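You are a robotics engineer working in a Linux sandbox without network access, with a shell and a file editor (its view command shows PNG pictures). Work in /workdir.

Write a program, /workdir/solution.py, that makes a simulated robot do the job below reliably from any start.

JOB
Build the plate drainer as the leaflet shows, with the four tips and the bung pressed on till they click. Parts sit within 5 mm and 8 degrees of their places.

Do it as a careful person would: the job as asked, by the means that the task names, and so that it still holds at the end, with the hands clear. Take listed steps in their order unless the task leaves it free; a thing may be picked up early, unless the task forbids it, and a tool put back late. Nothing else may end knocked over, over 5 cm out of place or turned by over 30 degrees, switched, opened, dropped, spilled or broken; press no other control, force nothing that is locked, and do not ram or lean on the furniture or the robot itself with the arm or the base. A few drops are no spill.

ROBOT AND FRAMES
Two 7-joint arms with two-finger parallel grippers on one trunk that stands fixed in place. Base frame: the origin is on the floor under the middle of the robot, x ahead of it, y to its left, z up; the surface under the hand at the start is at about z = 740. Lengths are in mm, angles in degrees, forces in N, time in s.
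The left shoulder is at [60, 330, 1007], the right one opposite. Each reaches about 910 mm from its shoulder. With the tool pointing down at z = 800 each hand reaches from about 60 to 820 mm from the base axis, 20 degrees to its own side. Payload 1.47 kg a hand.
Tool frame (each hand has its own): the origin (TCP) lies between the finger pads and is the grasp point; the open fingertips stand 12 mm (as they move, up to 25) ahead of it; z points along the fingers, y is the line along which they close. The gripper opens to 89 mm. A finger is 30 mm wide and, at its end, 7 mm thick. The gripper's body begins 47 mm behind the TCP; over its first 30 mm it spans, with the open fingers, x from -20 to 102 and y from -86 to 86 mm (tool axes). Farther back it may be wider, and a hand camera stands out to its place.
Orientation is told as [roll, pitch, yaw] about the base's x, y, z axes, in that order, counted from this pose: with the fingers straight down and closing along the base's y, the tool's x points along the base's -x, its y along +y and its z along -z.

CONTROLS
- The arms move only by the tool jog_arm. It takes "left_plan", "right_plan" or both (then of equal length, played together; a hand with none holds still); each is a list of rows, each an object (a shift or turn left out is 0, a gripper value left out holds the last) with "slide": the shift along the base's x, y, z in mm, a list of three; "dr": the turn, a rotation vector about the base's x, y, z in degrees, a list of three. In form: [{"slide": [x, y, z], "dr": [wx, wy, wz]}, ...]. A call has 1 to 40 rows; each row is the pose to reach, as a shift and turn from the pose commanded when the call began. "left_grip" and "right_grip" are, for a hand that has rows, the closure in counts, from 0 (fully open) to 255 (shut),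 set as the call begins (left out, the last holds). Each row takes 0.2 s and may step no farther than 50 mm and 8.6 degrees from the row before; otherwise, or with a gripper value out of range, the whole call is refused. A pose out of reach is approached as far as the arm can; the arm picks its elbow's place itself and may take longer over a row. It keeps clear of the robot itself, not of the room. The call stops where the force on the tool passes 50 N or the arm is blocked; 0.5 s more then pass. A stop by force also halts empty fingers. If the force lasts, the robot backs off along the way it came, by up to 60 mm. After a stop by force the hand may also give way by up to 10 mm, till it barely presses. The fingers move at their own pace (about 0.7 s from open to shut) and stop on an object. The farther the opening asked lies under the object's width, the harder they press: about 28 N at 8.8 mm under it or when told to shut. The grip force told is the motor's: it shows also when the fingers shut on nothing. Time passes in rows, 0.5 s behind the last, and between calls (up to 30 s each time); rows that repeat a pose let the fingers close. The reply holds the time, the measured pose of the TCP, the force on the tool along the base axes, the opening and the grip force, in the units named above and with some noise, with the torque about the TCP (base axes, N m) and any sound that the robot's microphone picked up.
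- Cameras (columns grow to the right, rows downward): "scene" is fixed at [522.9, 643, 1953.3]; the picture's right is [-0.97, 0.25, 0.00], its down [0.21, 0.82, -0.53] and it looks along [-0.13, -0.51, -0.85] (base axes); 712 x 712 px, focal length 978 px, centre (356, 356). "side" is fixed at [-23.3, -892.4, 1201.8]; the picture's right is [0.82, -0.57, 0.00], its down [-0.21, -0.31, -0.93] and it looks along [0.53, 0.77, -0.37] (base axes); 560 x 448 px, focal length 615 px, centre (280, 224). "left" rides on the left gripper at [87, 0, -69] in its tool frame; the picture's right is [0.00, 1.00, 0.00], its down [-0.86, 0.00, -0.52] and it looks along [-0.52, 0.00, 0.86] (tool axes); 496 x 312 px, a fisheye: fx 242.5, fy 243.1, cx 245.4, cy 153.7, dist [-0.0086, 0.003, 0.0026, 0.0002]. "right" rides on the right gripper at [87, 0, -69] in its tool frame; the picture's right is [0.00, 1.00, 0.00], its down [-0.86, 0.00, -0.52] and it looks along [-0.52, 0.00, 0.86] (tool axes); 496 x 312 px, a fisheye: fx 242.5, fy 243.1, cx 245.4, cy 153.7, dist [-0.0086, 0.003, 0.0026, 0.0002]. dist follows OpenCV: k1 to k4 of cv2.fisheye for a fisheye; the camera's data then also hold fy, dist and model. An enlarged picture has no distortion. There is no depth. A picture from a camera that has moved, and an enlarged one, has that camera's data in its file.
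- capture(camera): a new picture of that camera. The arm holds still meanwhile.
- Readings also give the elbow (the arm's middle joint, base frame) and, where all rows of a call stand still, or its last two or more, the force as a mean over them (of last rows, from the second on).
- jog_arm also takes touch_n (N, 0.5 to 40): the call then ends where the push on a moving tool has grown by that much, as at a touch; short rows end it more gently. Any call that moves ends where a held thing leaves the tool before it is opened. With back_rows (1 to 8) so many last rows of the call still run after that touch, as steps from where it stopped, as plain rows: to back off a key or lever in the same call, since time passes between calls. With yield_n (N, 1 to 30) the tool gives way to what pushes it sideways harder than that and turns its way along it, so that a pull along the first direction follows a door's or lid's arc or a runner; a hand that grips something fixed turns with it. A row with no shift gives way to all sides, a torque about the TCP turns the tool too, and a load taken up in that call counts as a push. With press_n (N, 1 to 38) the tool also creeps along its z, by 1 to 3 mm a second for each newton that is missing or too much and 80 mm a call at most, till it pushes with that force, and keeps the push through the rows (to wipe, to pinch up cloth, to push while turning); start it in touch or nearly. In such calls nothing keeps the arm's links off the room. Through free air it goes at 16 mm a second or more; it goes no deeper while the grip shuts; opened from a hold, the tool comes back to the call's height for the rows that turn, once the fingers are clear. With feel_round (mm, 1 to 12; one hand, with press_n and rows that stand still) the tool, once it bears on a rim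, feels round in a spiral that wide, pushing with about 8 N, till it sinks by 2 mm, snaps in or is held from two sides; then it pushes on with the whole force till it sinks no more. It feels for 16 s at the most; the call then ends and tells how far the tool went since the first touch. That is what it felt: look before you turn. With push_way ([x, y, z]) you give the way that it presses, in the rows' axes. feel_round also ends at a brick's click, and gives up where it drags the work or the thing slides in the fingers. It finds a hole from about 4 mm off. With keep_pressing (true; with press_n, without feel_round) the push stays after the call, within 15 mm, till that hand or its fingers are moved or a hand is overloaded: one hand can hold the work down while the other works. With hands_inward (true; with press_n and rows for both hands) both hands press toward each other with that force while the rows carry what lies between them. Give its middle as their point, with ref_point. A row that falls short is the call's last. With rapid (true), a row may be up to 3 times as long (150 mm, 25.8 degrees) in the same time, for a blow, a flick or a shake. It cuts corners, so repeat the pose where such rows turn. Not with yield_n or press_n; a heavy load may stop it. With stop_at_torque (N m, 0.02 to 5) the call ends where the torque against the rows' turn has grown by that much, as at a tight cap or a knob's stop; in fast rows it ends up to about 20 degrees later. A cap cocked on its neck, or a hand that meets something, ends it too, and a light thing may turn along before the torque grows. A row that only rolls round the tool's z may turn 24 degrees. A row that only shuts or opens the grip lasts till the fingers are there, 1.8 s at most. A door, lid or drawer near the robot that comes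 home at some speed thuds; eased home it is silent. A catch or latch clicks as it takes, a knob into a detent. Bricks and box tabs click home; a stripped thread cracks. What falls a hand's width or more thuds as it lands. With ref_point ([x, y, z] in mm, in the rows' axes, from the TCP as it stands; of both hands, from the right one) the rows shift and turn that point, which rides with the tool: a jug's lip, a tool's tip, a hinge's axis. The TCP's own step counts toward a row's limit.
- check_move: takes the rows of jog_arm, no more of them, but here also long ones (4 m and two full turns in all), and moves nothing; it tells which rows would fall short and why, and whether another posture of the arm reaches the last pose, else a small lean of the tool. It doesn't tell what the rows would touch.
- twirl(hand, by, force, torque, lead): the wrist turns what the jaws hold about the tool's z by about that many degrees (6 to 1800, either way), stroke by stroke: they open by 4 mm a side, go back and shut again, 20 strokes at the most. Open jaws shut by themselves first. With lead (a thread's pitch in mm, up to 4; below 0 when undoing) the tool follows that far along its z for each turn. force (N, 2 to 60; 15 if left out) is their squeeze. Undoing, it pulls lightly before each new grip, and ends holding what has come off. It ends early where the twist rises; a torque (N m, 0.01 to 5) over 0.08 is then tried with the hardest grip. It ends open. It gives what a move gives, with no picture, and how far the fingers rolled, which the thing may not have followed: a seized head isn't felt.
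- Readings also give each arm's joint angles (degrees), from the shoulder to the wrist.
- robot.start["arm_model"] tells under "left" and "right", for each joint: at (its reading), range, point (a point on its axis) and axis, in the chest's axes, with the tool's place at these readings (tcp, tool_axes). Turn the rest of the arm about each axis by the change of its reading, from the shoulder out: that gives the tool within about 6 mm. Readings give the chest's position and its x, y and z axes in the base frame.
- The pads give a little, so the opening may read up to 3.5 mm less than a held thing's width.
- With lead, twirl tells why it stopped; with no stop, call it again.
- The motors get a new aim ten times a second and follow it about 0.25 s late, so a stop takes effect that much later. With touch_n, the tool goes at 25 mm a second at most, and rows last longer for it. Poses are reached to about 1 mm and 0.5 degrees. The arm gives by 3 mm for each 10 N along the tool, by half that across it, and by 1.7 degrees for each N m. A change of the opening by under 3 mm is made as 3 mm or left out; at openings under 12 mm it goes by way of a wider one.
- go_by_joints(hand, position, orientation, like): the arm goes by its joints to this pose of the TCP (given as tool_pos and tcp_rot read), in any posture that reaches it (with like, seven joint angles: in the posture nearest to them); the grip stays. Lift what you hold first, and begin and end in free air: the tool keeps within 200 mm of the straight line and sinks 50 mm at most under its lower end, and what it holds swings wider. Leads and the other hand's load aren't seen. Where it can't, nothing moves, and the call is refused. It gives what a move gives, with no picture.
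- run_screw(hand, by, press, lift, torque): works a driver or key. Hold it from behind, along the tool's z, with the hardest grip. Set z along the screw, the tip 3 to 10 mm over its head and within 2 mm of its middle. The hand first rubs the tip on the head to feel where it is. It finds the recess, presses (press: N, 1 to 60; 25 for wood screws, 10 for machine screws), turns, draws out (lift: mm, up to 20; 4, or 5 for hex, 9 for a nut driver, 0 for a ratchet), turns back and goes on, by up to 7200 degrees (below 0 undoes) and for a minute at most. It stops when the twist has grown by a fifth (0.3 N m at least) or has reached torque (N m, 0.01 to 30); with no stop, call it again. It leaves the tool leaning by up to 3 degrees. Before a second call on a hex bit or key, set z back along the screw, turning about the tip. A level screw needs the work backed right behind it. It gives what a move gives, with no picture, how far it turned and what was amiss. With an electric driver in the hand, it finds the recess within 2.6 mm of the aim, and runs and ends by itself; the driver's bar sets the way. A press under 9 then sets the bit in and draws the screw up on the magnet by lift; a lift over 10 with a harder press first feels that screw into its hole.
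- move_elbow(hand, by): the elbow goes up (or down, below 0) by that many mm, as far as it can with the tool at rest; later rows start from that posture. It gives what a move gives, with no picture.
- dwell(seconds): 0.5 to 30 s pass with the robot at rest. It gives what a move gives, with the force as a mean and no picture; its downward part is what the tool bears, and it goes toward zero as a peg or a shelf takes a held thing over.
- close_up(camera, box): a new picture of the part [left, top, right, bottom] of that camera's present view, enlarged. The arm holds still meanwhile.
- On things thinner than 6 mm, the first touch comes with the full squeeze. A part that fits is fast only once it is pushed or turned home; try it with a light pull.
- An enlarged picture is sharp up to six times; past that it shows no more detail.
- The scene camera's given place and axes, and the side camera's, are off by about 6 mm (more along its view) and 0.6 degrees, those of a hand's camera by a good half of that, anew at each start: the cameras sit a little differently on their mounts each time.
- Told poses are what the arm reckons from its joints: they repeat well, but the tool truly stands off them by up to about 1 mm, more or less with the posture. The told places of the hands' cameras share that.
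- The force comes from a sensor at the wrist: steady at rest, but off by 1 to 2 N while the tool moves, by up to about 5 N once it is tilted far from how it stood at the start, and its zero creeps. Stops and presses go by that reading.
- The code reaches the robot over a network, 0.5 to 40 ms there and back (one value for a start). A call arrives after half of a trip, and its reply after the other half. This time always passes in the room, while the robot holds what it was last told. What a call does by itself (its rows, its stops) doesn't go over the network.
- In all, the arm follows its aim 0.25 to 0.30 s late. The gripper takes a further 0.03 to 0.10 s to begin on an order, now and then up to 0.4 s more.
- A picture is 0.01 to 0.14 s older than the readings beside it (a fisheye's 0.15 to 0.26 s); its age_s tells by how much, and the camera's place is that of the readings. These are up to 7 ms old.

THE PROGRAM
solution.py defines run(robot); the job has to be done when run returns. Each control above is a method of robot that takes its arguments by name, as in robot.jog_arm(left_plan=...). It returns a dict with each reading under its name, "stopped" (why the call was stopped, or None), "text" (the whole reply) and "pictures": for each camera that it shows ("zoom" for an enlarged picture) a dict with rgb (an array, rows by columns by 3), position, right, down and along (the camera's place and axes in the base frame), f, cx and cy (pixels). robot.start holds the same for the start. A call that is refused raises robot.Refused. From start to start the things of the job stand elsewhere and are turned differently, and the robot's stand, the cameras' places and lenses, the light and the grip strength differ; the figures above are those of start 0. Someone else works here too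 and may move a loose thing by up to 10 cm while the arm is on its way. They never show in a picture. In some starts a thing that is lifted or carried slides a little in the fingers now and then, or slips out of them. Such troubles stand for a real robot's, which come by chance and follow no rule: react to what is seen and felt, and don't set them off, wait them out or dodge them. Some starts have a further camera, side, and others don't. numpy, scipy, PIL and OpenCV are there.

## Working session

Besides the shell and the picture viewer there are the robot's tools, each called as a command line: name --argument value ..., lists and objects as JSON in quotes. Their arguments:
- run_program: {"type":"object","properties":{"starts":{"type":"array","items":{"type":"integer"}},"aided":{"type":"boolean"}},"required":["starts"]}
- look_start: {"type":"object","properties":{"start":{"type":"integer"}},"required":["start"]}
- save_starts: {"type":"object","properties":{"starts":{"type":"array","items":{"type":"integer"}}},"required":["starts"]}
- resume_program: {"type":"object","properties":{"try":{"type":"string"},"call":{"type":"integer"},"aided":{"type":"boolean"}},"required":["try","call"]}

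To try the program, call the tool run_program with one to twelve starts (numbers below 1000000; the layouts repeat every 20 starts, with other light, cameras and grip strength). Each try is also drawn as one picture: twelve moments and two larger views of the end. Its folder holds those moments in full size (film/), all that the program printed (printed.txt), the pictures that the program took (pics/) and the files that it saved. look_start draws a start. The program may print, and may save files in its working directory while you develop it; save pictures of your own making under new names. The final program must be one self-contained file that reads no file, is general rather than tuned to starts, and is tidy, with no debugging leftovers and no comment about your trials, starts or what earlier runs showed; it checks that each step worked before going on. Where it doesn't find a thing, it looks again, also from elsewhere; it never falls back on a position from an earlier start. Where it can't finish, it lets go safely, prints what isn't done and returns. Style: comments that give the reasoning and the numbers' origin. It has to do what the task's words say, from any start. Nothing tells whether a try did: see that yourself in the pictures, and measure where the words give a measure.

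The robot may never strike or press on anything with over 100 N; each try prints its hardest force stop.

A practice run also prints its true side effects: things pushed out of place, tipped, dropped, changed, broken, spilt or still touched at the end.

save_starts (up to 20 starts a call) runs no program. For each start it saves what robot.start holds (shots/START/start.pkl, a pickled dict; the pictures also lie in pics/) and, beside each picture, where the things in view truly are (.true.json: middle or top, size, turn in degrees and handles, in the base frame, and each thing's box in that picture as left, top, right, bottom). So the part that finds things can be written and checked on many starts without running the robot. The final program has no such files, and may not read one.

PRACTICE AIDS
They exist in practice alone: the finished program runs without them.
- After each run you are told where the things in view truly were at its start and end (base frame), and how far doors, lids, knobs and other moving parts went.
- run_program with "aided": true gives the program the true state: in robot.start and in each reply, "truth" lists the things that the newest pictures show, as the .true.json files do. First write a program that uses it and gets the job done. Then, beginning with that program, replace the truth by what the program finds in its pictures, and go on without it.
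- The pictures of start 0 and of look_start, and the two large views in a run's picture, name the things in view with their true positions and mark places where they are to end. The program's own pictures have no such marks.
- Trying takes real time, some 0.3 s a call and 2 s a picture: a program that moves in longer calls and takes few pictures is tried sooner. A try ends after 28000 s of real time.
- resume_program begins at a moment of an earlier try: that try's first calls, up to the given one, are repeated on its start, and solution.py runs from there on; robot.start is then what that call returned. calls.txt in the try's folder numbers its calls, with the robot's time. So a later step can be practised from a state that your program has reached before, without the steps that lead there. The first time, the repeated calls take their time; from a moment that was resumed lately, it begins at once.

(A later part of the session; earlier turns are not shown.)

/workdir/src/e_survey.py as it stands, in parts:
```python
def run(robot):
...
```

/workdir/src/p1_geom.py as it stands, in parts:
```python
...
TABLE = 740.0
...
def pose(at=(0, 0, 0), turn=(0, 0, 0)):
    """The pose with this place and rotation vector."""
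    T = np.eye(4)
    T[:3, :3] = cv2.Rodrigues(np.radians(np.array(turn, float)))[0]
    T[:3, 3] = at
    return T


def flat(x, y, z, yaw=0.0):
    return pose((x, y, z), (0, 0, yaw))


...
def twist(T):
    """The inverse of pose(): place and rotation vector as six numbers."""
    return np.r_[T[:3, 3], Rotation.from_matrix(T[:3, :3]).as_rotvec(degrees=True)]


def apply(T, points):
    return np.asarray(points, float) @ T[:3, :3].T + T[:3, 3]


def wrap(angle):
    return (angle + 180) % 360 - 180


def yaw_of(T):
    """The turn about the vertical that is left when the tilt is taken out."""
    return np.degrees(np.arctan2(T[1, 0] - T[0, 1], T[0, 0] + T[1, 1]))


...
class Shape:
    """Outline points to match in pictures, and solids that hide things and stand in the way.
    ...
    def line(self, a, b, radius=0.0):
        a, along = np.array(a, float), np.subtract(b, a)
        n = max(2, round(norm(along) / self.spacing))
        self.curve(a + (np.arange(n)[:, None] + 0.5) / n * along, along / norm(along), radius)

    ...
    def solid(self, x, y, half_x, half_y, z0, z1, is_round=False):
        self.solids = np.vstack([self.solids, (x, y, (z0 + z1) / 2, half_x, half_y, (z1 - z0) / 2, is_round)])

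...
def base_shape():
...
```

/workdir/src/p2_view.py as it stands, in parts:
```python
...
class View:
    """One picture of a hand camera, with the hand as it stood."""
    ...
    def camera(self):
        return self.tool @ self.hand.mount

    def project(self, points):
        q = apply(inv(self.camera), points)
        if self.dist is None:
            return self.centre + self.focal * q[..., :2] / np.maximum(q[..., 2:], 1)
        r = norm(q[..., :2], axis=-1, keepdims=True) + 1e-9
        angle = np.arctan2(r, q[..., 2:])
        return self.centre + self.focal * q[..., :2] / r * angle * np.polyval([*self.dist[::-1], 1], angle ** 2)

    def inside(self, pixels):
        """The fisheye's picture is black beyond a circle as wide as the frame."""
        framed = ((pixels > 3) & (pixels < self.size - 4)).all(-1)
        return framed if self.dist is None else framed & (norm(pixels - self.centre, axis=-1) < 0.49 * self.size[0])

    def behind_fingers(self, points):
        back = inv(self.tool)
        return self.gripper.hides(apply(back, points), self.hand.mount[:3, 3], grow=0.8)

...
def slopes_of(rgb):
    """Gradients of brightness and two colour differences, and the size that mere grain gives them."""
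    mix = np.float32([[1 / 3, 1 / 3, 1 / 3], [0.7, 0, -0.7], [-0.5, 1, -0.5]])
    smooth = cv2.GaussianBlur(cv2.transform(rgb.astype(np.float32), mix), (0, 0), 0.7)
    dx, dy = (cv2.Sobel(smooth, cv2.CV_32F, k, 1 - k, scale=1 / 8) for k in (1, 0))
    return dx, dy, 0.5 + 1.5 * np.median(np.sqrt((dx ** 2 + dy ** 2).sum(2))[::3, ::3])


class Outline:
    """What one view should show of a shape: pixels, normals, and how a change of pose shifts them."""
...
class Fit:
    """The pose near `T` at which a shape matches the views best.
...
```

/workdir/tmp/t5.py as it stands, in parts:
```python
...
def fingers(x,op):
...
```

run_program --starts '[1,2,3,5,7,9,10,11,12,13]' --aided true

```text
start 1: the program ran to its end; ended at 62 s after 51 calls; force stops 0; side effects: none; picture: runs/008_start1/film.png
truly, at the start (base frame, mm): drip base middle [437.0, 37.0, 754.0], turned -91.0 degrees; hoop rail middle [285.0, 153.0, 751.0], turned -91.0 degrees; hoop rail middle [273.0, -89.0, 751.0], turned -92.0 degrees; plate hoop middle [358.0, 275.0, 798.0], turned 3.0 degrees; plate hoop middle [392.0, 277.0, 798.0], turned 3.0 degrees; plate hoop middle [426.0, 278.0, 798.0], turned 3.0 degrees; plate hoop middle [460.0, 280.0, 798.0], turned 3.0 degrees; plate hoop middle [494.0, 282.0, 798.0], turned 3.0 degrees; plate hoop middle [528.0, 283.0, 798.0], turned 3.0 degrees; glass prong middle [362.0, -176.0, 801.0], turned -92.0 degrees; glass prong middle [406.0, -177.0, 801.0], turned -92.0 degrees; glass prong middle [450.0, -179.0, 801.0], turned -92.0 degrees; glass prong middle [494.0, -181.0, 801.0], turned -92.0 degrees; cutlery holder middle [620.0, -354.0, 784.0], turned 6.0 degrees; cutlery divider middle [492.0, -268.0, 795.0],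 turned -104.0 degrees; cutlery divider middle [527.0, -277.0, 795.0], turned -104.0 degrees
truly, at the end (base frame, mm): drip base middle [437.0, 37.0, 754.0], turned -91.0 degrees; hoop rail middle [285.0, 153.0, 751.0], turned -91.0 degrees; hoop rail middle [273.0, -89.0, 751.0], turned -92.0 degrees; plate hoop middle [358.0, 275.0, 798.0], turned 3.0 degrees; plate hoop middle [392.0, 277.0, 798.0], turned 3.0 degrees; plate hoop middle [426.0, 278.0, 798.0], turned 3.0 degrees; plate hoop middle [460.0, 280.0, 798.0], turned 3.0 degrees; plate hoop middle [494.0, 282.0, 798.0], turned 3.0 degrees; plate hoop middle [528.0, 283.0, 798.0], turned 3.0 degrees; glass prong middle [362.0, -176.0, 801.0], turned -92.0 degrees; glass prong middle [406.0, -177.0, 801.0], turned -92.0 degrees; glass prong middle [450.0, -179.0, 801.0], turned -92.0 degrees; glass prong middle [494.0, -181.0, 801.0], turned -92.0 degrees; cutlery holder middle [620.0, -354.0, 784.0], turned 6.0 degrees; cutlery divider middle [492.0, -268.0, 795.0], turned -104.0 degrees; cutlery divider middle [527.0, -277.0, 795.0], turned -104.0 degrees

start 2: the program ran to its end; ended at 60 s after 51 calls; force stops 0; side effects: none; picture: runs/008_start2/film.png
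truly, at the start (base frame, mm): drip base middle [583.0, -93.0, 754.0], turned -89.0 degrees; hoop rail middle [379.0, 16.0, 751.0], turned -93.0 degrees; hoop rail middle [354.0, -247.0, 751.0], turned -107.0 degrees; plate hoop middle [468.0, 151.0, 798.0], turned 7.0 degrees; plate hoop middle [502.0, 155.0, 798.0], turned 7.0 degrees; plate hoop middle [536.0, 159.0, 798.0], turned 7.0 degrees; plate hoop middle [570.0, 163.0, 798.0], turned 7.0 degrees; plate hoop middle [603.0, 167.0, 798.0], turned 7.0 degrees; plate hoop middle [637.0, 171.0, 798.0], turned 7.0 degrees; glass prong middle [502.0, -312.0, 801.0], turned -88.0 degrees; glass prong middle [546.0, -311.0, 801.0], turned -88.0 degrees; glass prong middle [590.0, -310.0, 801.0], turned -88.0 degrees; glass prong middle [634.0, -308.0, 801.0], turned -88.0 degrees; cutlery holder middle [744.0, -403.0, 784.0], turned -177.0 degrees; cutlery divider middle [458.0, -408.0, 795.0], turned -75.0 degrees; cutlery divider middle [493.0, -399.0, 795.0], turned -75.0 degrees
truly, at the end (base frame, mm): drip base middle [583.0, -93.0, 754.0], turned -89.0 degrees; hoop rail middle [379.0, 16.0, 751.0], turned -93.0 degrees; hoop rail middle [354.0, -247.0, 751.0], turned -107.0 degrees; plate hoop middle [468.0, 151.0, 798.0], turned 7.0 degrees; plate hoop middle [502.0, 155.0, 798.0], turned 7.0 degrees; plate hoop middle [536.0, 159.0, 798.0], turned 7.0 degrees; plate hoop middle [570.0, 163.0, 798.0], turned 7.0 degrees; plate hoop middle [603.0, 167.0, 798.0], turned 7.0 degrees; plate hoop middle [637.0, 171.0, 798.0], turned 7.0 degrees; glass prong middle [502.0, -312.0, 801.0], turned -88.0 degrees; glass prong middle [546.0, -311.0, 801.0], turned -88.0 degrees; glass prong middle [590.0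, -310.0, 801.0], turned -88.0 degrees; glass prong middle [634.0, -308.0, 801.0], turned -88.0 degrees; cutlery holder middle [744.0, -403.0, 784.0], turned -177.0 degrees; cutlery divider middle [458.0, -408.0, 795.0], turned -75.0 degrees; cutlery divider middle [493.0, -399.0, 795.0], turned -75.0 degrees

start 3: the program ran to its end; ended at 60 s after 51 calls; force stops 0; side effects: none; picture: runs/008_start3/film.png
truly, at the start (base frame, mm): drip base middle [521.0, -76.0, 754.0], turned -92.0 degrees; hoop rail middle [320.0, 47.0, 751.0], turned -91.0 degrees; hoop rail middle [371.0, -199.0, 751.0], turned 93.0 degrees; plate hoop middle [400.0, 179.0, 798.0], turned 0.0 degrees; plate hoop middle [434.0, 179.0, 798.0], turned 0.0 degrees; plate hoop middle [468.0, 180.0, 798.0], turned 0.0 degrees; plate hoop middle [502.0, 180.0, 798.0], turned 0.0 degrees; plate hoop middle [536.0, 180.0, 798.0], turned 0.0 degrees; plate hoop middle [570.0, 180.0, 798.0], turned 0.0 degrees; glass prong middle [448.0, -285.0, 801.0], turned -96.0 degrees; glass prong middle [491.0, -290.0, 801.0], turned -96.0 degrees; glass prong middle [535.0, -295.0, 801.0], turned -96.0 degrees; glass prong middle [579.0, -300.0, 801.0], turned -96.0 degrees; cutlery holder middle [555.0, -378.0, 784.0], turned -95.0 degrees; cutlery divider middle [429.0, -396.0, 795.0], turned -99.0 degrees; cutlery divider middle [465.0, -402.0, 795.0], turned -99.0 degrees
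truly, at the end (base frame, mm): drip base middle [521.0, -76.0, 754.0], turned -92.0 degrees; hoop rail middle [320.0, 47.0, 751.0], turned -91.0 degrees; hoop rail middle [371.0, -199.0, 751.0], turned 93.0 degrees; plate hoop middle [400.0, 179.0, 798.0], turned 0.0 degrees; plate hoop middle [434.0, 179.0, 798.0], turned 0.0 degrees; plate hoop middle [468.0, 180.0, 798.0], turned 0.0 degrees; plate hoop middle [502.0, 180.0, 798.0], turned 0.0 degrees; plate hoop middle [536.0, 180.0, 798.0], turned 0.0 degrees; plate hoop middle [570.0, 180.0, 798.0], turned 0.0 degrees; glass prong middle [448.0, -285.0, 801.0], turned -96.0 degrees; glass prong middle [491.0, -290.0, 801.0], turned -96.0 degrees; glass prong middle [535.0, -295.0, 801.0], turned -96.0 degrees; glass prong middle [579.0, -300.0, 801.0], turned -96.0 degrees; cutlery holder middle [555.0, -378.0, 784.0], turned -95.0 degrees; cutlery divider middle [429.0, -396.0, 795.0], turned -99.0 degrees; cutlery divider middle [465.0, -402.0, 795.0], turned -99.0 degrees

start 5: the program ran to its end; ended at 61 s after 52 calls; force stops 0; side effects: none; picture: runs/008_start5/film.png
truly, at the start (base frame, mm): drip base middle [610.0, -20.0, 754.0], turned -79.0 degrees; hoop rail middle [436.0, 87.0, 751.0], turned -89.0 degrees; hoop rail middle [393.0, -202.0, 751.0], turned -76.0 degrees; plate hoop middle [508.0, 230.0, 798.0], turned 0.0 degrees; plate hoop middle [542.0, 230.0, 798.0], turned 0.0 degrees; plate hoop middle [576.0, 230.0, 798.0], turned 0.0 degrees; plate hoop middle [610.0, 230.0, 798.0], turned 0.0 degrees; plate hoop middle [644.0, 230.0, 798.0], turned 0.0 degrees; plate hoop middle [678.0, 230.0, 798.0], turned 0.0 degrees; glass prong middle [528.0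, -244.0, 801.0], turned -86.0 degrees; glass prong middle [572.0, -241.0, 801.0], turned -86.0 degrees; glass prong middle [616.0, -238.0, 801.0], turned -86.0 degrees; glass prong middle [660.0, -235.0, 801.0], turned -86.0 degrees; cutlery holder middle [659.0, -352.0, 784.0], turned 177.0 degrees; cutlery divider middle [488.0, -351.0, 795.0], turned -70.0 degrees; cutlery divider middle [522.0, -339.0, 795.0], turned -70.0 degrees
truly, at the end (base frame, mm): drip base middle [610.0, -20.0, 754.0], turned -79.0 degrees; hoop rail middle [436.0, 87.0, 751.0], turned -89.0 degrees; hoop rail middle [393.0, -202.0, 751.0], turned -76.0 degrees; plate hoop middle [508.0, 230.0, 798.0], turned 0.0 degrees; plate hoop middle [542.0, 230.0, 798.0], turned 0.0 degrees; plate hoop middle [576.0, 230.0, 798.0], turned 0.0 degrees; plate hoop middle [610.0, 230.0, 798.0], turned 0.0 degrees; plate hoop middle [644.0, 230.0, 798.0], turned 0.0 degrees; plate hoop middle [678.0, 230.0, 798.0], turned 0.0 degrees; glass prong middle [528.0, -244.0, 801.0], turned -86.0 degrees; glass prong middle [572.0, -241.0, 801.0], turned -86.0 degrees; glass prong middle [616.0, -238.0, 801.0], turned -86.0 degrees; glass prong middle [660.0, -235.0, 801.0], turned -86.0 degrees; cutlery holder middle [659.0, -352.0, 784.0], turned 177.0 degrees; cutlery divider middle [488.0, -351.0, 795.0], turned -70.0 degrees; cutlery divider middle [522.0, -339.0, 795.0], turned -70.0 degrees

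start 7: the program ran to its end; ended at 61 s after 51 calls; force stops 0; side effects: none; picture: runs/008_start7/film.png
truly, at the start (base frame, mm): drip base middle [446.0, 122.0, 754.0], turned -94.0 degrees; hoop rail middle [288.0, 229.0, 751.0], turned -83.0 degrees; hoop rail middle [272.0, -11.0, 751.0], turned -99.0 degrees; plate hoop middle [389.0, 394.0, 798.0], turned 2.0 degrees; plate hoop middle [423.0, 395.0, 798.0], turned 2.0 degrees; plate hoop middle [457.0, 397.0, 798.0], turned 2.0 degrees; plate hoop middle [491.0, 398.0, 798.0], turned 2.0 degrees; plate hoop middle [525.0, 400.0, 798.0], turned 2.0 degrees; plate hoop middle [559.0, 401.0, 798.0], turned 2.0 degrees; glass prong middle [402.0, -96.0, 801.0], turned -92.0 degrees; glass prong middle [446.0, -97.0, 801.0], turned -92.0 degrees; glass prong middle [490.0, -99.0, 801.0], turned -92.0 degrees; glass prong middle [534.0, -101.0, 801.0], turned -92.0 degrees; cutlery holder middle [539.0, -193.0, 784.0], turned -113.0 degrees; cutlery divider middle [313.0, -193.0, 795.0], turned -71.0 degrees; cutlery divider middle [347.0, -182.0, 795.0], turned -71.0 degrees
truly, at the end (base frame, mm): drip base middle [446.0, 122.0, 754.0], turned -94.0 degrees; hoop rail middle [288.0, 229.0, 751.0], turned -83.0 degrees; hoop rail middle [272.0, -11.0, 751.0], turned -99.0 degrees; plate hoop middle [389.0, 394.0, 798.0], turned 2.0 degrees; plate hoop middle [423.0, 395.0, 798.0], turned 2.0 degrees; plate hoop middle [457.0, 397.0, 798.0], turned 2.0 degrees; plate hoop middle [491.0, 398.0, 798.0], turned 2.0 degrees; plate hoop middle [525.0, 400.0, 798.0], turned 2.0 degrees; plate hoop middle [559.0, 401.0, 798.0], turned 2.0 degrees; glass prong middle [402.0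, -96.0, 801.0], turned -92.0 degrees; glass prong middle [446.0, -97.0, 801.0], turned -92.0 degrees; glass prong middle [490.0, -99.0, 801.0], turned -92.0 degrees; glass prong middle [534.0, -101.0, 801.0], turned -92.0 degrees; cutlery holder middle [539.0, -193.0, 784.0], turned -113.0 degrees; cutlery divider middle [313.0, -193.0, 795.0], turned -71.0 degrees; cutlery divider middle [347.0, -182.0, 795.0], turned -71.0 degrees

start 9: the program ran to its end; ended at 61 s after 51 calls; force stops 0; side effects: none; picture: runs/008_start9/film.png
truly, at the start (base frame, mm): drip base middle [482.0, -49.0, 754.0], turned -87.0 degrees; hoop rail middle [320.0, 128.0, 751.0], turned -91.0 degrees; hoop rail middle [327.0, -134.0, 751.0], turned -84.0 degrees; plate hoop middle [435.0, 239.0, 798.0], turned 6.0 degrees; plate hoop middle [468.0, 243.0, 798.0], turned 6.0 degrees; plate hoop middle [502.0, 247.0, 798.0], turned 6.0 degrees; plate hoop middle [536.0, 251.0, 798.0], turned 6.0 degrees; plate hoop middle [570.0, 254.0, 798.0], turned 6.0 degrees; plate hoop middle [603.0, 258.0, 798.0], turned 6.0 degrees; glass prong middle [470.0, -265.0, 801.0], turned -87.0 degrees; glass prong middle [514.0, -262.0, 801.0], turned -87.0 degrees; glass prong middle [558.0, -259.0, 801.0], turned -87.0 degrees; glass prong middle [602.0, -257.0, 801.0], turned -87.0 degrees; cutlery holder middle [739.0, -304.0, 784.0], turned -50.0 degrees; cutlery divider middle [433.0, -344.0, 795.0], turned -77.0 degrees; cutlery divider middle [468.0, -335.0, 795.0], turned -77.0 degrees
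truly, at the end (base frame, mm): drip base middle [482.0, -49.0, 754.0], turned -87.0 degrees; hoop rail middle [320.0, 128.0, 751.0], turned -91.0 degrees; hoop rail middle [327.0, -134.0, 751.0], turned -84.0 degrees; plate hoop middle [435.0, 239.0, 798.0], turned 6.0 degrees; plate hoop middle [468.0, 243.0, 798.0], turned 6.0 degrees; plate hoop middle [502.0, 247.0, 798.0], turned 6.0 degrees; plate hoop middle [536.0, 251.0, 798.0], turned 6.0 degrees; plate hoop middle [570.0, 254.0, 798.0], turned 6.0 degrees; plate hoop middle [603.0, 258.0, 798.0], turned 6.0 degrees; glass prong middle [470.0, -265.0, 801.0], turned -87.0 degrees; glass prong middle [514.0, -262.0, 801.0], turned -87.0 degrees; glass prong middle [558.0, -259.0, 801.0], turned -87.0 degrees; glass prong middle [602.0, -257.0, 801.0], turned -87.0 degrees; cutlery holder middle [739.0, -304.0, 784.0], turned -50.0 degrees; cutlery divider middle [433.0, -344.0, 795.0], turned -77.0 degrees; cutlery divider middle [468.0, -335.0, 795.0], turned -77.0 degrees

start 10: the program ran to its end; ended at 61 s after 51 calls; force stops 0; side effects: none; picture: runs/008_start10/film.png
truly, at the start (base frame, mm): drip base middle [571.0, -8.0, 754.0], turned -91.0 degrees; hoop rail middle [373.0, 190.0, 751.0], turned 84.0 degrees; hoop rail middle [395.0, -162.0, 751.0], turned -96.0 degrees; plate hoop middle [464.0, 257.0, 798.0], turned 0.0 degrees; plate hoop middle [498.0, 256.0, 798.0], turned 0.0 degrees; plate hoop middle [532.0, 256.0, 798.0], turned 0.0 degrees; plate hoop middle [566.0, 256.0, 798.0], turned 0.0 degrees; plate hoop middle [600.0, 256.0, 798.0], turned 0.0 degrees; plate hoop middle [634.0, 256.0, 798.0], turned 0.0 degrees; glass prong middle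 [490.0, -206.0, 801.0], turned -94.0 degrees; glass prong middle [534.0, -210.0, 801.0], turned -94.0 degrees; glass prong middle [578.0, -213.0, 801.0], turned -94.0 degrees; glass prong middle [622.0, -216.0, 801.0], turned -94.0 degrees; cutlery holder middle [739.0, -280.0, 784.0], turned -92.0 degrees; cutlery divider middle [458.0, -296.0, 795.0], turned -99.0 degrees; cutlery divider middle [494.0, -302.0, 795.0], turned -99.0 degrees
truly, at the end (base frame, mm): drip base middle [571.0, -8.0, 754.0], turned -91.0 degrees; hoop rail middle [373.0, 190.0, 751.0], turned 84.0 degrees; hoop rail middle [395.0, -162.0, 751.0], turned -96.0 degrees; plate hoop middle [464.0, 257.0, 798.0], turned 0.0 degrees; plate hoop middle [498.0, 256.0, 798.0], turned 0.0 degrees; plate hoop middle [532.0, 256.0, 798.0], turned 0.0 degrees; plate hoop middle [566.0, 256.0, 798.0], turned 0.0 degrees; plate hoop middle [600.0, 256.0, 798.0], turned 0.0 degrees; plate hoop middle [634.0, 256.0, 798.0], turned 0.0 degrees; glass prong middle [490.0, -206.0, 801.0], turned -94.0 degrees; glass prong middle [534.0, -210.0, 801.0], turned -94.0 degrees; glass prong middle [578.0, -213.0, 801.0], turned -94.0 degrees; glass prong middle [622.0, -216.0, 801.0], turned -94.0 degrees; cutlery holder middle [739.0, -280.0, 784.0], turned -92.0 degrees; cutlery divider middle [458.0, -296.0, 795.0], turned -99.0 degrees; cutlery divider middle [494.0, -302.0, 795.0], turned -99.0 degrees

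start 11: the program ran to its end; ended at 60 s after 51 calls; force stops 0; side effects: none; picture: runs/008_start11/film.png
truly, at the start (base frame, mm): drip base middle [469.0, -84.0, 754.0], turned 85.0 degrees; hoop rail middle [308.0, 24.0, 751.0], turned 88.0 degrees; hoop rail middle [318.0, -232.0, 751.0], turned -88.0 degrees; plate hoop middle [438.0, 174.0, 798.0], turned -3.0 degrees; plate hoop middle [472.0, 172.0, 798.0], turned -3.0 degrees; plate hoop middle [506.0, 170.0, 798.0], turned -3.0 degrees; plate hoop middle [540.0, 168.0, 798.0], turned -3.0 degrees; plate hoop middle [574.0, 166.0, 798.0], turned -3.0 degrees; plate hoop middle [608.0, 165.0, 798.0], turned -3.0 degrees; glass prong middle [456.0, -300.0, 801.0], turned -89.0 degrees; glass prong middle [500.0, -299.0, 801.0], turned -89.0 degrees; glass prong middle [544.0, -298.0, 801.0], turned -89.0 degrees; glass prong middle [588.0, -297.0, 801.0], turned -89.0 degrees; cutlery holder middle [558.0, -421.0, 784.0], turned -168.0 degrees; cutlery divider middle [380.0, -405.0, 795.0], turned -94.0 degrees; cutlery divider middle [416.0, -407.0, 795.0], turned -94.0 degrees
truly, at the end (base frame, mm): drip base middle [469.0, -84.0, 754.0], turned 85.0 degrees; hoop rail middle [308.0, 24.0, 751.0], turned 88.0 degrees; hoop rail middle [318.0, -232.0, 751.0], turned -88.0 degrees; plate hoop middle [438.0, 174.0, 798.0], turned -3.0 degrees; plate hoop middle [472.0, 172.0, 798.0], turned -3.0 degrees; plate hoop middle [506.0, 170.0, 798.0], turned -3.0 degrees; plate hoop middle [540.0, 168.0, 798.0], turned -3.0 degrees; plate hoop middle [574.0, 166.0, 798.0], turned -3.0 degrees; plate hoop middle [608.0, 165.0, 798.0], turned -3.0 degrees; glass prong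 middle [456.0, -300.0, 801.0], turned -89.0 degrees; glass prong middle [500.0, -299.0, 801.0], turned -89.0 degrees; glass prong middle [544.0, -298.0, 801.0], turned -89.0 degrees; glass prong middle [588.0, -297.0, 801.0], turned -89.0 degrees; cutlery holder middle [558.0, -421.0, 784.0], turned -168.0 degrees; cutlery divider middle [380.0, -405.0, 795.0], turned -94.0 degrees; cutlery divider middle [416.0, -407.0, 795.0], turned -94.0 degrees

start 12: the program ran to its end; ended at 64 s after 51 calls; force stops 0; side effects: none; picture: runs/008_start12/film.png
truly, at the start (base frame, mm): drip base middle [593.0, -40.0, 754.0], turned -90.0 degrees; hoop rail middle [433.0, 83.0, 751.0], turned -96.0 degrees; hoop rail middle [412.0, -255.0, 751.0], turned -91.0 degrees; plate hoop middle [555.0, 289.0, 798.0], turned -10.0 degrees; plate hoop middle [588.0, 283.0, 798.0], turned -10.0 degrees; plate hoop middle [622.0, 277.0, 798.0], turned -10.0 degrees; plate hoop middle [655.0, 272.0, 798.0], turned -10.0 degrees; plate hoop middle [689.0, 266.0, 798.0], turned -10.0 degrees; plate hoop middle [722.0, 260.0, 798.0], turned -10.0 degrees; glass prong middle [512.0, -244.0, 801.0], turned -90.0 degrees; glass prong middle [556.0, -245.0, 801.0], turned -90.0 degrees; glass prong middle [600.0, -245.0, 801.0], turned -90.0 degrees; glass prong middle [644.0, -245.0, 801.0], turned -90.0 degrees; cutlery holder middle [673.0, -353.0, 784.0], turned 142.0 degrees; cutlery divider middle [545.0, -332.0, 795.0], turned -63.0 degrees; cutlery divider middle [577.0, -316.0, 795.0], turned -63.0 degrees
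truly, at the end (base frame, mm): drip base middle [593.0, -40.0, 754.0], turned -90.0 degrees; hoop rail middle [433.0, 83.0, 751.0], turned -96.0 degrees; hoop rail middle [412.0, -255.0, 751.0], turned -91.0 degrees; plate hoop middle [555.0, 289.0, 798.0], turned -10.0 degrees; plate hoop middle [588.0, 283.0, 798.0], turned -10.0 degrees; plate hoop middle [622.0, 277.0, 798.0], turned -10.0 degrees; plate hoop middle [655.0, 272.0, 798.0], turned -10.0 degrees; plate hoop middle [689.0, 266.0, 798.0], turned -10.0 degrees; plate hoop middle [722.0, 260.0, 798.0], turned -10.0 degrees; glass prong middle [512.0, -244.0, 801.0], turned -90.0 degrees; glass prong middle [556.0, -245.0, 801.0], turned -90.0 degrees; glass prong middle [600.0, -245.0, 801.0], turned -90.0 degrees; glass prong middle [644.0, -245.0, 801.0], turned -90.0 degrees; cutlery holder middle [673.0, -353.0, 784.0], turned 142.0 degrees; cutlery divider middle [545.0, -332.0, 795.0], turned -63.0 degrees; cutlery divider middle [577.0, -316.0, 795.0], turned -63.0 degrees

start 13: the program ran to its end; ended at 60 s after 51 calls; force stops 0; side effects: none; picture: runs/008_start13/film.png
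truly, at the start (base frame, mm): drip base middle [558.0, 5.0, 754.0], turned -93.0 degrees; hoop rail middle [377.0, 149.0, 751.0], turned -95.0 degrees; hoop rail middle [362.0, -118.0, 751.0], turned -74.0 degrees; plate hoop middle [458.0, 280.0, 798.0], turned 0.0 degrees; plate hoop middle [492.0, 280.0, 798.0], turned 0.0 degrees; plate hoop middle [526.0, 280.0, 798.0], turned 0.0 degrees; plate hoop middle [560.0, 280.0, 798.0], turned 0.0 degrees; plate hoop middle [594.0, 280.0, 798.0], turned 0.0 degrees; plate hoop middle [628.0, 280.0, 798.0], turned 0.0 degrees; glass prong middle [479.0, -203.0, 801.0], turned -89.0 degrees; glass prong middle [523.0, -203.0, 801.0], turned -89.0 degrees; glass prong middle [567.0, -202.0, 801.0], turned -89.0 degrees; glass prong middle [611.0, -201.0, 801.0], turned -89.0 degrees; cutlery holder middle [756.0, -268.0, 784.0], turned 29.0 degrees; cutlery divider middle [576.0, -280.0, 795.0], turned -106.0 degrees; cutlery divider middle [611.0, -290.0, 795.0], turned -106.0 degrees
truly, at the end (base frame, mm): drip base middle [558.0, 5.0, 754.0], turned -93.0 degrees; hoop rail middle [377.0, 149.0, 751.0], turned -95.0 degrees; hoop rail middle [362.0, -118.0, 751.0], turned -74.0 degrees; plate hoop middle [458.0, 280.0, 798.0], turned 0.0 degrees; plate hoop middle [492.0, 280.0, 798.0], turned 0.0 degrees; plate hoop middle [526.0, 280.0, 798.0], turned 0.0 degrees; plate hoop middle [560.0, 280.0, 798.0], turned 0.0 degrees; plate hoop middle [594.0, 280.0, 798.0], turned 0.0 degrees; plate hoop middle [628.0, 280.0, 798.0], turned 0.0 degrees; glass prong middle [479.0, -203.0, 801.0], turned -89.0 degrees; glass prong middle [523.0, -203.0, 801.0], turned -89.0 degrees; glass prong middle [567.0, -202.0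, 801.0], turned -89.0 degrees; glass prong middle [611.0, -201.0, 801.0], turned -89.0 degrees; cutlery holder middle [756.0, -268.0, 784.0], turned 29.0 degrees; cutlery divider middle [576.0, -280.0, 795.0], turned -106.0 degrees; cutlery divider middle [611.0, -290.0, 795.0], turned -106.0 degrees
```

```bash
cd /workdir && cat > src/p2b_search.py <<'E'


# ---------------------------------------------------------------- searching the table

CELL = 2.5  # about one pixel of a wide picture at the table's far corners
GRID = np.stack(np.meshgrid(np.arange(20, 1000, CELL), np.arange(-700, 750, CELL)), -1)


def overhead(views, height, colour):
    """The level plane at `height`, drawn from all views: edge direction (doubled angle, two layers) and colour."""
    points = np.dstack([GRID, np.full(GRID.shape[:2], TABLE + height)])
    total, weights = 0, 0
    for view in views:
        pixels, coarse = view.project(points), points[::4, ::4]
        hidden = view.behind_fingers(coarse.reshape(-1, 3)).reshape(coarse.shape[:2]).astype(np.uint8)
        hidden = cv2.resize(cv2.dilate(hidden, None), GRID.shape[1::-1])
        ray = view.camera[:3, 3] - points
        weight = (ray[..., 2] / norm(ray, axis=2)) ** 3 * view.inside(pixels) * (1 - hidden)  # steep looks count most
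        rgb = cv2.remap(view.rgb, pixels.astype(np.float32), None, cv2.INTER_LINEAR, borderMode=cv2.BORDER_REPLICATE)
        dx, dy, _ = slopes_of(rgb)
        energy = (dx ** 2 + dy ** 2).sum(2) + 9
        layers = [(dx ** 2 - dy ** 2).sum(2) / energy, (2 * dx * dy).sum(2) / energy, colour((rgb + 4.0) / view.hand.grey)]
        total, weights = total + np.dstack(layers) * weight[..., None], weights + weight
    return np.float32(total / (weights[..., None] + 0.02))


def stencil(shape, height, yaw, edge_share):
    """What `overhead` shows of the shape: its level edges, its colour inside them and none round about."""
    edges = shape.edges[(abs(shape.edges[:, 2] - height) < 3) & (abs(shape.edges[:, 5]) < 0.1)]
    half = int(norm(edges[:, :2], axis=1).max() / CELL) + 7
    turn = flat(0, 0, 0, yaw)
    cells, tangents = apply(turn, edges[:, :3])[:, :2] / CELL + half, apply(turn, edges[:, 3:6])
    layers = np.zeros((2 * half + 1, 2 * half + 1, 3), np.float32)
    angle = 2 * np.arctan2(tangents[:, 0], -tangents[:, 1])
    for k, part in enumerate((np.cos(angle), np.sin(angle))):
        np.add.at(layers[..., k], tuple(np.rint(cells).astype(int).T[::-1]), edge_share * part / len(edges))
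    inner = cv2.fillConvexPoly(np.zeros(layers.shape[:2], np.uint8), cv2.convexHull(np.rint(cells).astype(np.int32)), 1)
    away = cv2.distanceTransform(1 - inner, cv2.DIST_L2, 5)
    around = (away > 2) & (away < 6)
    layers[..., 2] = (1 - edge_share) * (inner / inner.sum() - 0.7 * around / around.sum())
    return cv2.GaussianBlur(layers, (0, 0), 0.6), half


def likely_places(views, shape, height, colour, yaws, edge_share, count):
    """The best few (score, pose) for a shape standing on the table, with its top edges at `height`."""
    layers = overhead(views, height, colour)
    best, best_yaw = np.zeros(GRID.shape[:2], np.float32), np.zeros(GRID.shape[:2])
    for yaw in yaws:
        pattern, half = stencil(shape, height, yaw, edge_share)
        score = cv2.matchTemplate(cv2.copyMakeBorder(layers, *[half] * 4, cv2.BORDER_CONSTANT), pattern, cv2.TM_CCORR)
        best_yaw[score > best] = yaw
        best = np.maximum(best, score)
    found = []
    for _ in range(count):
        cell = np.unravel_index(best.argmax(), best.shape)
        found.append((float(best[cell]), flat(*GRID[cell], TABLE, best_yaw[cell])))
        best[norm(GRID - GRID[cell], axis=2) < 18] = 0
    return found


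def calibrate(hand, base, sights, finger_views):
    """Correct the camera's mount from looks at the base from several sides and at the fingers.

    Returns the base's pose and the worst misfit of a look, in standard deviations.
    """
    # Each look tells its shape's pose in the camera's frame. The arm truly stands off its told pose
    # by some 0.4 mm and 0.06 degrees from posture to posture; the fingers ride with the camera.
    looks = [(Fit(BASE, base, views, (4, 4, 4, 0.6, 0.6, 1)), (0.4,) * 3 + (0.06,) * 3) for views in sights]
    looks += [(Fit(views[0].gripper, views[0].tool, views, (1, 1, 1, 0.3, 0.3, 0.3)), (0.1,) * 6) for views in finger_views]
    told, seen = hand.mount, []
    for fit, slack in looks:
        covariance = inv(fit.information + 1e-4 * np.eye(6)) + np.diag(np.square(slack))
        seen.append((fit, fit.pose, np.linalg.cholesky(inv(covariance)).T))

    def misfits(x):
        mount, out = told @ pose(x[:3], x[3:6]), []
        for fit, T, whiten in seen:
            tool = fit.views[0].tool
            expected = base @ pose(x[6:9], x[9:]) if fit.shape is BASE else tool
            out.append(whiten @ twist(inv(fit.axes) @ tool @ told @ inv(tool @ mount) @ expected @ inv(T) @ fit.axes))
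        return np.r_[np.concatenate(out), x / (6, 6, 6, 0.7, 0.7, 0.7, 10, 10, 2, 0.1, 0.1, 3)]

    result = least_squares(misfits, np.zeros(12), loss='soft_l1', f_scale=2)
    hand.mount = told @ pose(result.x[:3], result.x[3:6])
    return base @ pose(result.x[6:9], result.x[9:]), abs(result.fun).max(), [round(f.support, 2) for f, _ in looks]


BASE = base_shape()
E
cat > dev/off.py <<'E'
"""Offline harness: loads the program's sources and the saved views of a run."""
import pickle, glob, time, json, sys, os
def build(*names):
    return ''.join(open('/workdir/src/%s.py' % n).read() for n in names)
exec(compile(build('p1_geom', 'p2_view', 'p2b_search', 'p3_hand'), 'lib', 'exec'))
np.set_printoptions(suppress=True, precision=2, linewidth=170)
class FH: pass
def load(d):
    L = pickle.load(open(d + '/views.pkl', 'rb')); H = {}; V = []
    for n, e in enumerate(L):
        h = H.get(e['hand'])
        if h is None:
            h = H[e['hand']] = FH(); h.name = e['hand']; h.mount = e['mount']; h.grey = np.array([128., 128, 128]); h.told = e['mount']
        h.pose, h.opening = e['tool'], e['opening']
        v = View(h, dict(e['pic'], rgb=cv2.imread(d + '/v%03d.png' % n)[:, :, ::-1].copy())); v.tag = e['tag']; v.n = n; v.e = e; V.append(v)
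    return H, V
def truth(st):
    T = {}
    for f in glob.glob('/workdir/shots/%d/pics/*.true.json' % (st % 20)):
        for t in json.load(open(f))['things']: T[t['name'], tuple(t['centre'])] = t
    return list(T.values())
def draw(v, items, sc=1.5):
    im = cv2.resize(v.rgb[:, :, ::-1], None, fx=sc, fy=sc, interpolation=cv2.INTER_CUBIC)
    for k, (s, T) in enumerate(items):
        for q in Outline(v, s, T, T, []).pixels:
            cv2.circle(im, tuple((((q + .5) * sc - .5) * 16).astype(int)), 12, [(0, 0, 255), (0, 255, 0), (255, 0, 255), (0, 255, 255)][k % 4], -1, cv2.LINE_AA, 4)
    return im
def sheet(ims, cols, name='/workdir/tmp/a.png'):
    h = max(i.shape[0] for i in ims); w = max(i.shape[1] for i in ims)
    M = np.zeros((-(-len(ims) // cols) * h, cols * w, 3), np.uint8)
    for k, i in enumerate(ims): M[k // cols * h:k // cols * h + i.shape[0], k % cols * w:k % cols * w + i.shape[1]] = i
    cv2.imwrite(name, M)
RUNS = sorted(glob.glob('/workdir/runs/00[78]_start*'), key=lambda d: int(d.split('start')[1]))
E
cat > tmp/u2.py <<'E'
import sys; sys.path.insert(0,'dev')
from off import *
CAL={}
for d in RUNS:
    st=int(d.split('start')[1]);H,V=load(d);tb=[t for t in truth(st) if 'drip base' in t['name']][0]
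    for hn,h in H.items():
        W=[v for v in V if v.hand is h];t=time.time()
        sv=[v for v in W if v.tag=='survey'][-1:]
        c=likely_places(sv,BASE,16.3,lambda r:r[...,0]*0,range(0,180,3),1.0,2);t1=time.time()-t
        F=[Fit(BASE,c[0][1]@flat(0,0,0,a),sv,(4,4,4,.5,.5,1.5)) for a in(0,180)];f=max(F,key=lambda f:f.support)
        b=flat(*f.pose[:2,3],TABLE,yaw_of(f.pose));b0=b
        cal=[v for v in W if v.tag in('cal','low')];cz=[v for v in W if v.tag=='calz'];fg=[v for v in W if v.tag=='finger']
        out=[]
        for S in([[v] for v in cal],[[v]+cz[k:k+1] for k,v in enumerate(cal)]):
            h.mount=h.told;t=time.time()
            b,m,s=calibrate(h,b0,S,[]);m0=twist(inv(h.told)@h.mount)
            b,m,s=calibrate(h,b,S,[fg[:2],fg[2:]])
            out.append(twist(inv(h.told)@h.mount))
        print(st,hn[0],'%.2f %.2f'%(c[0][0],c[1][0]),'sup %.2f %.2f'%(F[0].support,F[1].support),'err',np.r_[b[:3,3]-[*tb['centre'][:2],740],wrap(yaw_of(b)-tb['yaw'])],'mis %.1f'%m,np.array(s),'dfing',(out[1]-m0)[:3],'dz',(out[1]-out[0])[:3])
        CAL[st,hn]=(h.mount,b)
print(t1,time.time()-t)
pickle.dump(CAL,open('tmp/cal8.pkl','wb'))
E
python3 tmp/u2.py
```

```text
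0 l 0.53 0.43 sup 0.47 0.80 err [ 1.25  0.89  0.32 -0.51] mis 1.0 [0.81 0.88 0.85 0.85 0.95 0.99] dfing [ 0.04  0.25 -0.46] dz [ 0.06 -0.02 -0.01]
0 r 0.56 0.46 sup 0.51 0.83 err [ 0.21  0.19  0.13 -0.26] mis 1.5 [0.88 0.84 0.8  0.79 0.89 0.96] dfing [ 0.07  0.09 -0.19] dz [-0.16 -0.04 -0.08]
1 l 0.58 0.44 sup 0.53 0.84 err [-0.41  0.39 -0.03  0.53] mis 1.2 [0.89 0.86 0.85 0.86 0.98 0.99] dfing [ 0.1  -0.55  0.34] dz [-0.   -0.05 -0.05]
1 r 0.57 0.45 sup 0.52 0.82 err [0.85 0.53 0.57 0.25] mis 1.7 [0.88 0.87 0.87 0.86 0.93 0.99] dfing [-0.36  0.43 -1.04] dz [-0.11  0.09  0.01]
2 l 0.47 0.34 sup 0.46 0.83 err [ 0.19  0.56  0.12 -0.04] mis 2.8 [0.89 0.87 0.83 0.85 0.98 0.98] dfing [ 0.26 -0.27  0.5 ] dz [-0.17 -0.   -0.02]
2 r 0.43 0.34 sup 0.48 0.81 err [ 0.29  0.57  0.11 -0.3 ] mis 1.8 [0.88 0.85 0.81 0.78 0.94 0.99] dfing [ 0.03 -0.43  0.41] dz [-0.11  0.   -0.03]
3 l 0.61 0.43 sup 0.48 0.83 err [ 0.29  0.89  0.61 -0.2 ] mis 1.3 [0.88 0.86 0.84 0.84 0.98 1.  ] dfing [ 0.17  0.29 -0.27] dz [-0.1  -0.03 -0.04]
3 r 0.65 0.50 sup 0.51 0.79 err [ 0.06  0.7   0.13 -0.22] mis 0.9 [0.85 0.83 0.79 0.72 0.9  0.98] dfing [ 0.17  0.25 -0.42] dz [-0.14 -0.04 -0.08]
5 l 0.39 0.32 sup 0.46 0.82 err [-0.43  0.18  0.06  0.02] mis 2.0 [0.85 0.86 0.84 0.82 0.94 0.99] dfing [ 0.42 -0.04 -0.56] dz [-0.08 -0.05 -0.06]
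5 r 0.41 0.32 sup 0.49 0.83 err [-0.42  0.61  0.14  0.05] mis 1.7 [0.88 0.89 0.89 0.86 0.92 0.99] dfing [ 0.02 -0.27 -0.18] dz [-0.   -0.02 -0.04]
7 l 0.57 0.40 sup 0.51 0.80 err [0.09 1.01 0.07 0.18] mis 0.8 [0.88 0.88 0.87 0.87 0.99 1.  ] dfing [ 0.3  -0.32  0.17] dz [-0.05 -0.01 -0.03]
7 r 0.56 0.39 sup 0.53 0.78 err [ 0.32  0.31 -0.04  0.01] mis 2.6 [0.88 0.86 0.86 0.82 0.95 0.99] dfing [-0.17  0.08 -0.36] dz [-0.2   0.04 -0.02]
9 l 0.64 0.48 sup 0.51 0.85 err [ 0.1   0.67 -0.13  0.07] mis 2.6 [0.87 0.88 0.87 0.83 0.97 0.99] dfing [ 0.13 -0.16  0.4 ] dz [ 0.06 -0.06 -0.01]
9 r 0.63 0.47 sup 0.53 0.82 err [0.63 0.42 0.05 0.43] mis 1.0 [0.87 0.86 0.83 0.81 0.96 0.99] dfing [-0.32 -0.27  0.04] dz [-0.05 -0.05 -0.07]
10 l 0.47 0.36 sup 0.49 0.85 err [-0.33  0.34 -0.26  0.4 ] mis 1.4 [0.88 0.89 0.87 0.86 0.97 0.99] dfing [-0.09 -0.42  0.17] dz [-0.12  0.01 -0.04]
10 r 0.44 0.41 sup 0.50 0.83 err [-0.76 -1.12 -0.15  0.76] mis 2.5 [0.89 0.88 0.88 0.86 0.93 0.99] dfing [ 0.03  0.21 -0.69] dz [-0.04 -0.03 -0.08]
11 l 0.77 0.52 sup 0.80 0.50 err [-0.09  0.86 -0.24 -0.37] mis 2.1 [0.88 0.85 0.81 0.85 0.98 0.96] dfing [-0.38 -0.15 -0.22] dz [-0.12  0.02 -0.05]
11 r 0.79 0.59 sup 0.82 0.51 err [ 0.49  0.69  0.21 -0.04] mis 2.8 [0.89 0.83 0.81 0.76 0.97 1.  ] dfing [-0.42  0.25 -0.59] dz [-0.06  0.09 -0.04]
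12 l 0.41 0.39 sup 0.44 0.78 err [ 0.54  0.65 -0.42 -0.24] mis 2.3 [0.85 0.84 0.8  0.77 0.97 0.99] dfing [ 0.   -0.21  0.42] dz [-0.05 -0.05 -0.06]
12 r 0.44 0.39 sup 0.43 0.79 err [-0.67  0.91 -0.44  0.38] mis 1.1 [0.86 0.84 0.8  0.77 0.95 0.98] dfing [-0.17 -0.43  0.31] dz [-0.14 -0.03 -0.03]
13 l 0.51 0.50 sup 0.47 0.84 err [ 0.07  0.03 -0.34  0.31] mis 1.7 [0.89 0.87 0.86 0.86 0.98 0.98] dfing [ 0.25 -0.47  0.71] dz [-0.14 -0.03 -0.06]
13 r 0.66 0.51 sup 0.53 0.84 err [ 1.21 -0.23  0.6   0.21] mis 3.0 [0.88 0.85 0.84 0.8  0.95 0.99] dfing [ 0.21  0.4  -0.53] dz [-0.19 -0.02 -0.03]
1.8314485549926758 0.8999555110931396
```

```bash
cd /workdir && cat > tmp/u3.py <<'E'
import sys; sys.path.insert(0,'dev')
from off import *
CAL=pickle.load(open('tmp/cal8.pkl','rb'))
S={};ims=[]
def samp(v,P):
    p=v.project(P);k=v.inside(p)&~v.behind_fingers(P)
    if k.sum()<len(P)/2: return None
    p=np.rint(p[k]).astype(int);return np.median(v.rgb[p[:,1],p[:,0]].astype(float),0)
for d in RUNS:
    st=int(d.split('start')[1]);H,V=load(d);T=truth(st)
    for hn,h in H.items():
        h.mount,b=CAL[st,hn];W=[v for v in V if v.hand is h and v.tag in('survey','start')]
        fl=apply(b,[(u,w,7) for u in range(-110,50,20) for w in range(-60,30,20)]);h.grey=samp(W[-1],fl)+4
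        S.setdefault('greyabs',[]).append([np.log(h.grey[0]/h.grey[1]),np.log(h.grey[2]/h.grey[1]),h.grey.mean()/128])
        for v in W:
            it=[('floor',fl),('table',apply(b,[(u,135,0) for u in range(-110,110,20)]))]
            for t in T:
                P=flat(*t['centre'][:2],740,t['yaw'])
                if 'hoop rail' in t['name']: it.append(('rail',apply(P,[(u,0,22) for u in range(-60,61,30)])))
                if 'holder' in t['name']: it.append(('holderrim',apply(P,[(s*26.5,u,88) for u in range(-40,41,10) for s in(1,-1)])));it.append(('holderin',apply(P,[(s*10,u,88) for u in range(-30,31,10) for s in(1,-1)])))
                if 'plate hoop' in t['name']: it.append(('stand',apply(P,[(12,u,27) for u in range(-30,31,10)])))
                if 'divider' in t['name']: it.append(('div',apply(P,[(u,0,z) for u in(-10,0,10) for z in(85,95)])))
            for n,P in it:
                c=samp(v,P)
                if c is not None: c=(c+4)/h.grey;S.setdefault(n,[]).append([np.log(c[0]/c[1]),np.log(c[2]/c[1]),c.mean()])
    if st in(0,2,5,9,12,13):
        pts=np.dstack([GRID,np.full(GRID.shape[:2],755.)]);W=[v for v in V if v.tag in('survey','start')]
        o=np.dstack([overhead(W,15,lambda r:r[...,k])[...,2] for k in(2,1,0)]);ims.append(np.clip(o*150,0,255).astype(np.uint8).transpose(1,0,2)[::-1,::-1].copy())
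for n,a in S.items(): print(n,len(a),*np.percentile(a,[2,50,98],axis=0).T)
sheet(ims,3)
E
python3 tmp/u3.py
```

```text
greyabs 22 [-0.1  -0.05  0.04] [0.02 0.1  0.15] [1.12 1.36 1.55]
floor 82 [-0.03  0.    0.03] [-0.03  0.    0.02] [0.71 1.   1.25]
table 59 [0.13 0.24 0.28] [-0.37 -0.28 -0.12] [0.41 0.52 0.7 ]
stand 386 [0.11 0.21 0.25] [-0.34 -0.3  -0.15] [0.68 0.9  1.12]
holderrim 36 [-0.84 -0.54 -0.25] [-0.13 -0.01  0.11] [0.42 0.57 0.81]
holderin 35 [-1.35 -1.04 -0.48] [-0.15  0.01  0.22] [0.15 0.24 0.53]
rail 117 [0.13 0.25 0.32] [-0.65 -0.52 -0.23] [0.67 0.92 1.35]
div 98 [-0.12  0.01  0.11] [-0.13 -0.01  0.15] [0.47 0.69 1.13]
```

View /workdir/tmp/a.png

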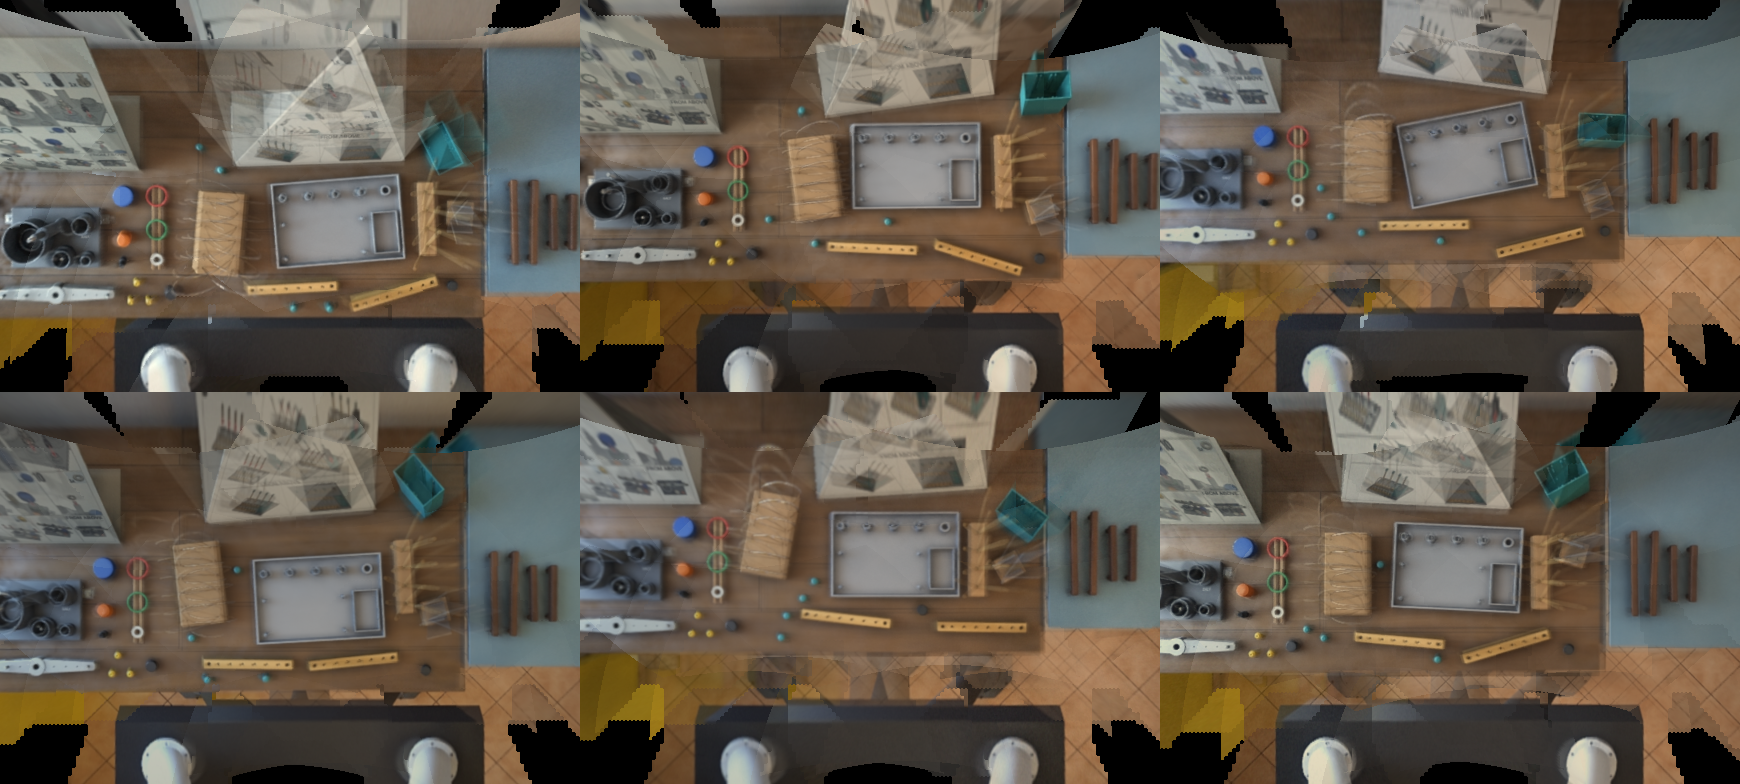

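```bash
cd /workdir && cat > tmp/u4.py <<'E'
import sys; sys.path.insert(0,'dev')
from off import *
e=json.load(open('shots/4/pics/000_scene.json'));A=np.array([e['right'],e['down'],e['along']]);C=np.array(e['position'])
ray=lambda u,v:A.T@np.array([(u-356)/e['f'],(v-356)/e['f'],1])
on=lambda u,v:C+ray(u,v)*(740-C[2])/ray(u,v)[2]
a,b=on(351,221),on(150,378);d=(b-a)/norm(b-a);r=ray(268,31);t=C+r*((a-C)@d)/(r@d);print(a,b,t,t-a,norm(t-a),np.degrees(np.arctan2(norm((t-a)[:2]),t[2]-a[2])))
CAL=pickle.load(open('tmp/cal8.pkl','rb'))
def leaf(w,L,tilt):
    s=Shape(8);x,z=L*np.sin(np.radians(tilt)),L*np.cos(np.radians(tilt))
    s.line((0,-w,1),(0,w,1));s.line((x,-w,z),(x,w,z))
    for y in(-w,w): s.line((0,y,1),(x,y,z))
    s.solid(0,0,1,1,-5,-4);return s
ims=[]
for st,g in((0,(607,-95,0)),(9,(675,-30,2)),(13,(715,0,-2))):
    d=[r for r in RUNS if r.endswith('start%d'%st)][0];H,V=load(d)
    for hn,h in H.items(): h.mount=CAL[st,hn][0]
    W=[v for v in V if v.tag in('survey','start')];R=[]
    for w in(205,210,215):
        for tilt in(22,25,28,31,34,37):
            f=Fit(leaf(w,297,tilt),flat(g[0],g[1],740,g[2]),W,(12,12,0,0,0,2));R.append((round(f.support,2),w,tilt,f))
    R.sort(key=lambda r:-r[0]);print([r[:3] for r in R[:5]],twist(R[0][3].pose))
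    ims+=[draw(v,[(R[0][3].shape,R[0][3].pose)],1) for v in(W[2],W[4],W[0])]
sheet(ims,3)
E
python3 tmp/u4.py
```

```text
[ 649.72 -147.05  740.  ] [627.21 233.3  740.  ] [ 796.16 -138.38  989.07] [146.44   8.67 249.07] 289.06022017495553 30.497311160825422
[(np.float64(0.69), 215, 28), (np.float64(0.69), 215, 31), (np.float64(0.62), 210, 22), (np.float64(0.62), 215, 25), (np.float64(0.61), 205, 22)] [589.7  -48.11 740.     0.     0.     2.06]
[(np.float64(0.53), 210, 25), (np.float64(0.53), 215, 22), (np.float64(0.53), 215, 31), (np.float64(0.53), 215, 34), (np.float64(0.53), 215, 37)] [696.04 -37.35 740.    -0.    -0.     4.81]
[(np.float64(0.5), 205, 34), (np.float64(0.5), 210, 25), (np.float64(0.5), 210, 28), (np.float64(0.5), 210, 34), (np.float64(0.5), 215, 31)] [715.56  -0.21 740.    -0.    -0.    -2.83]
```

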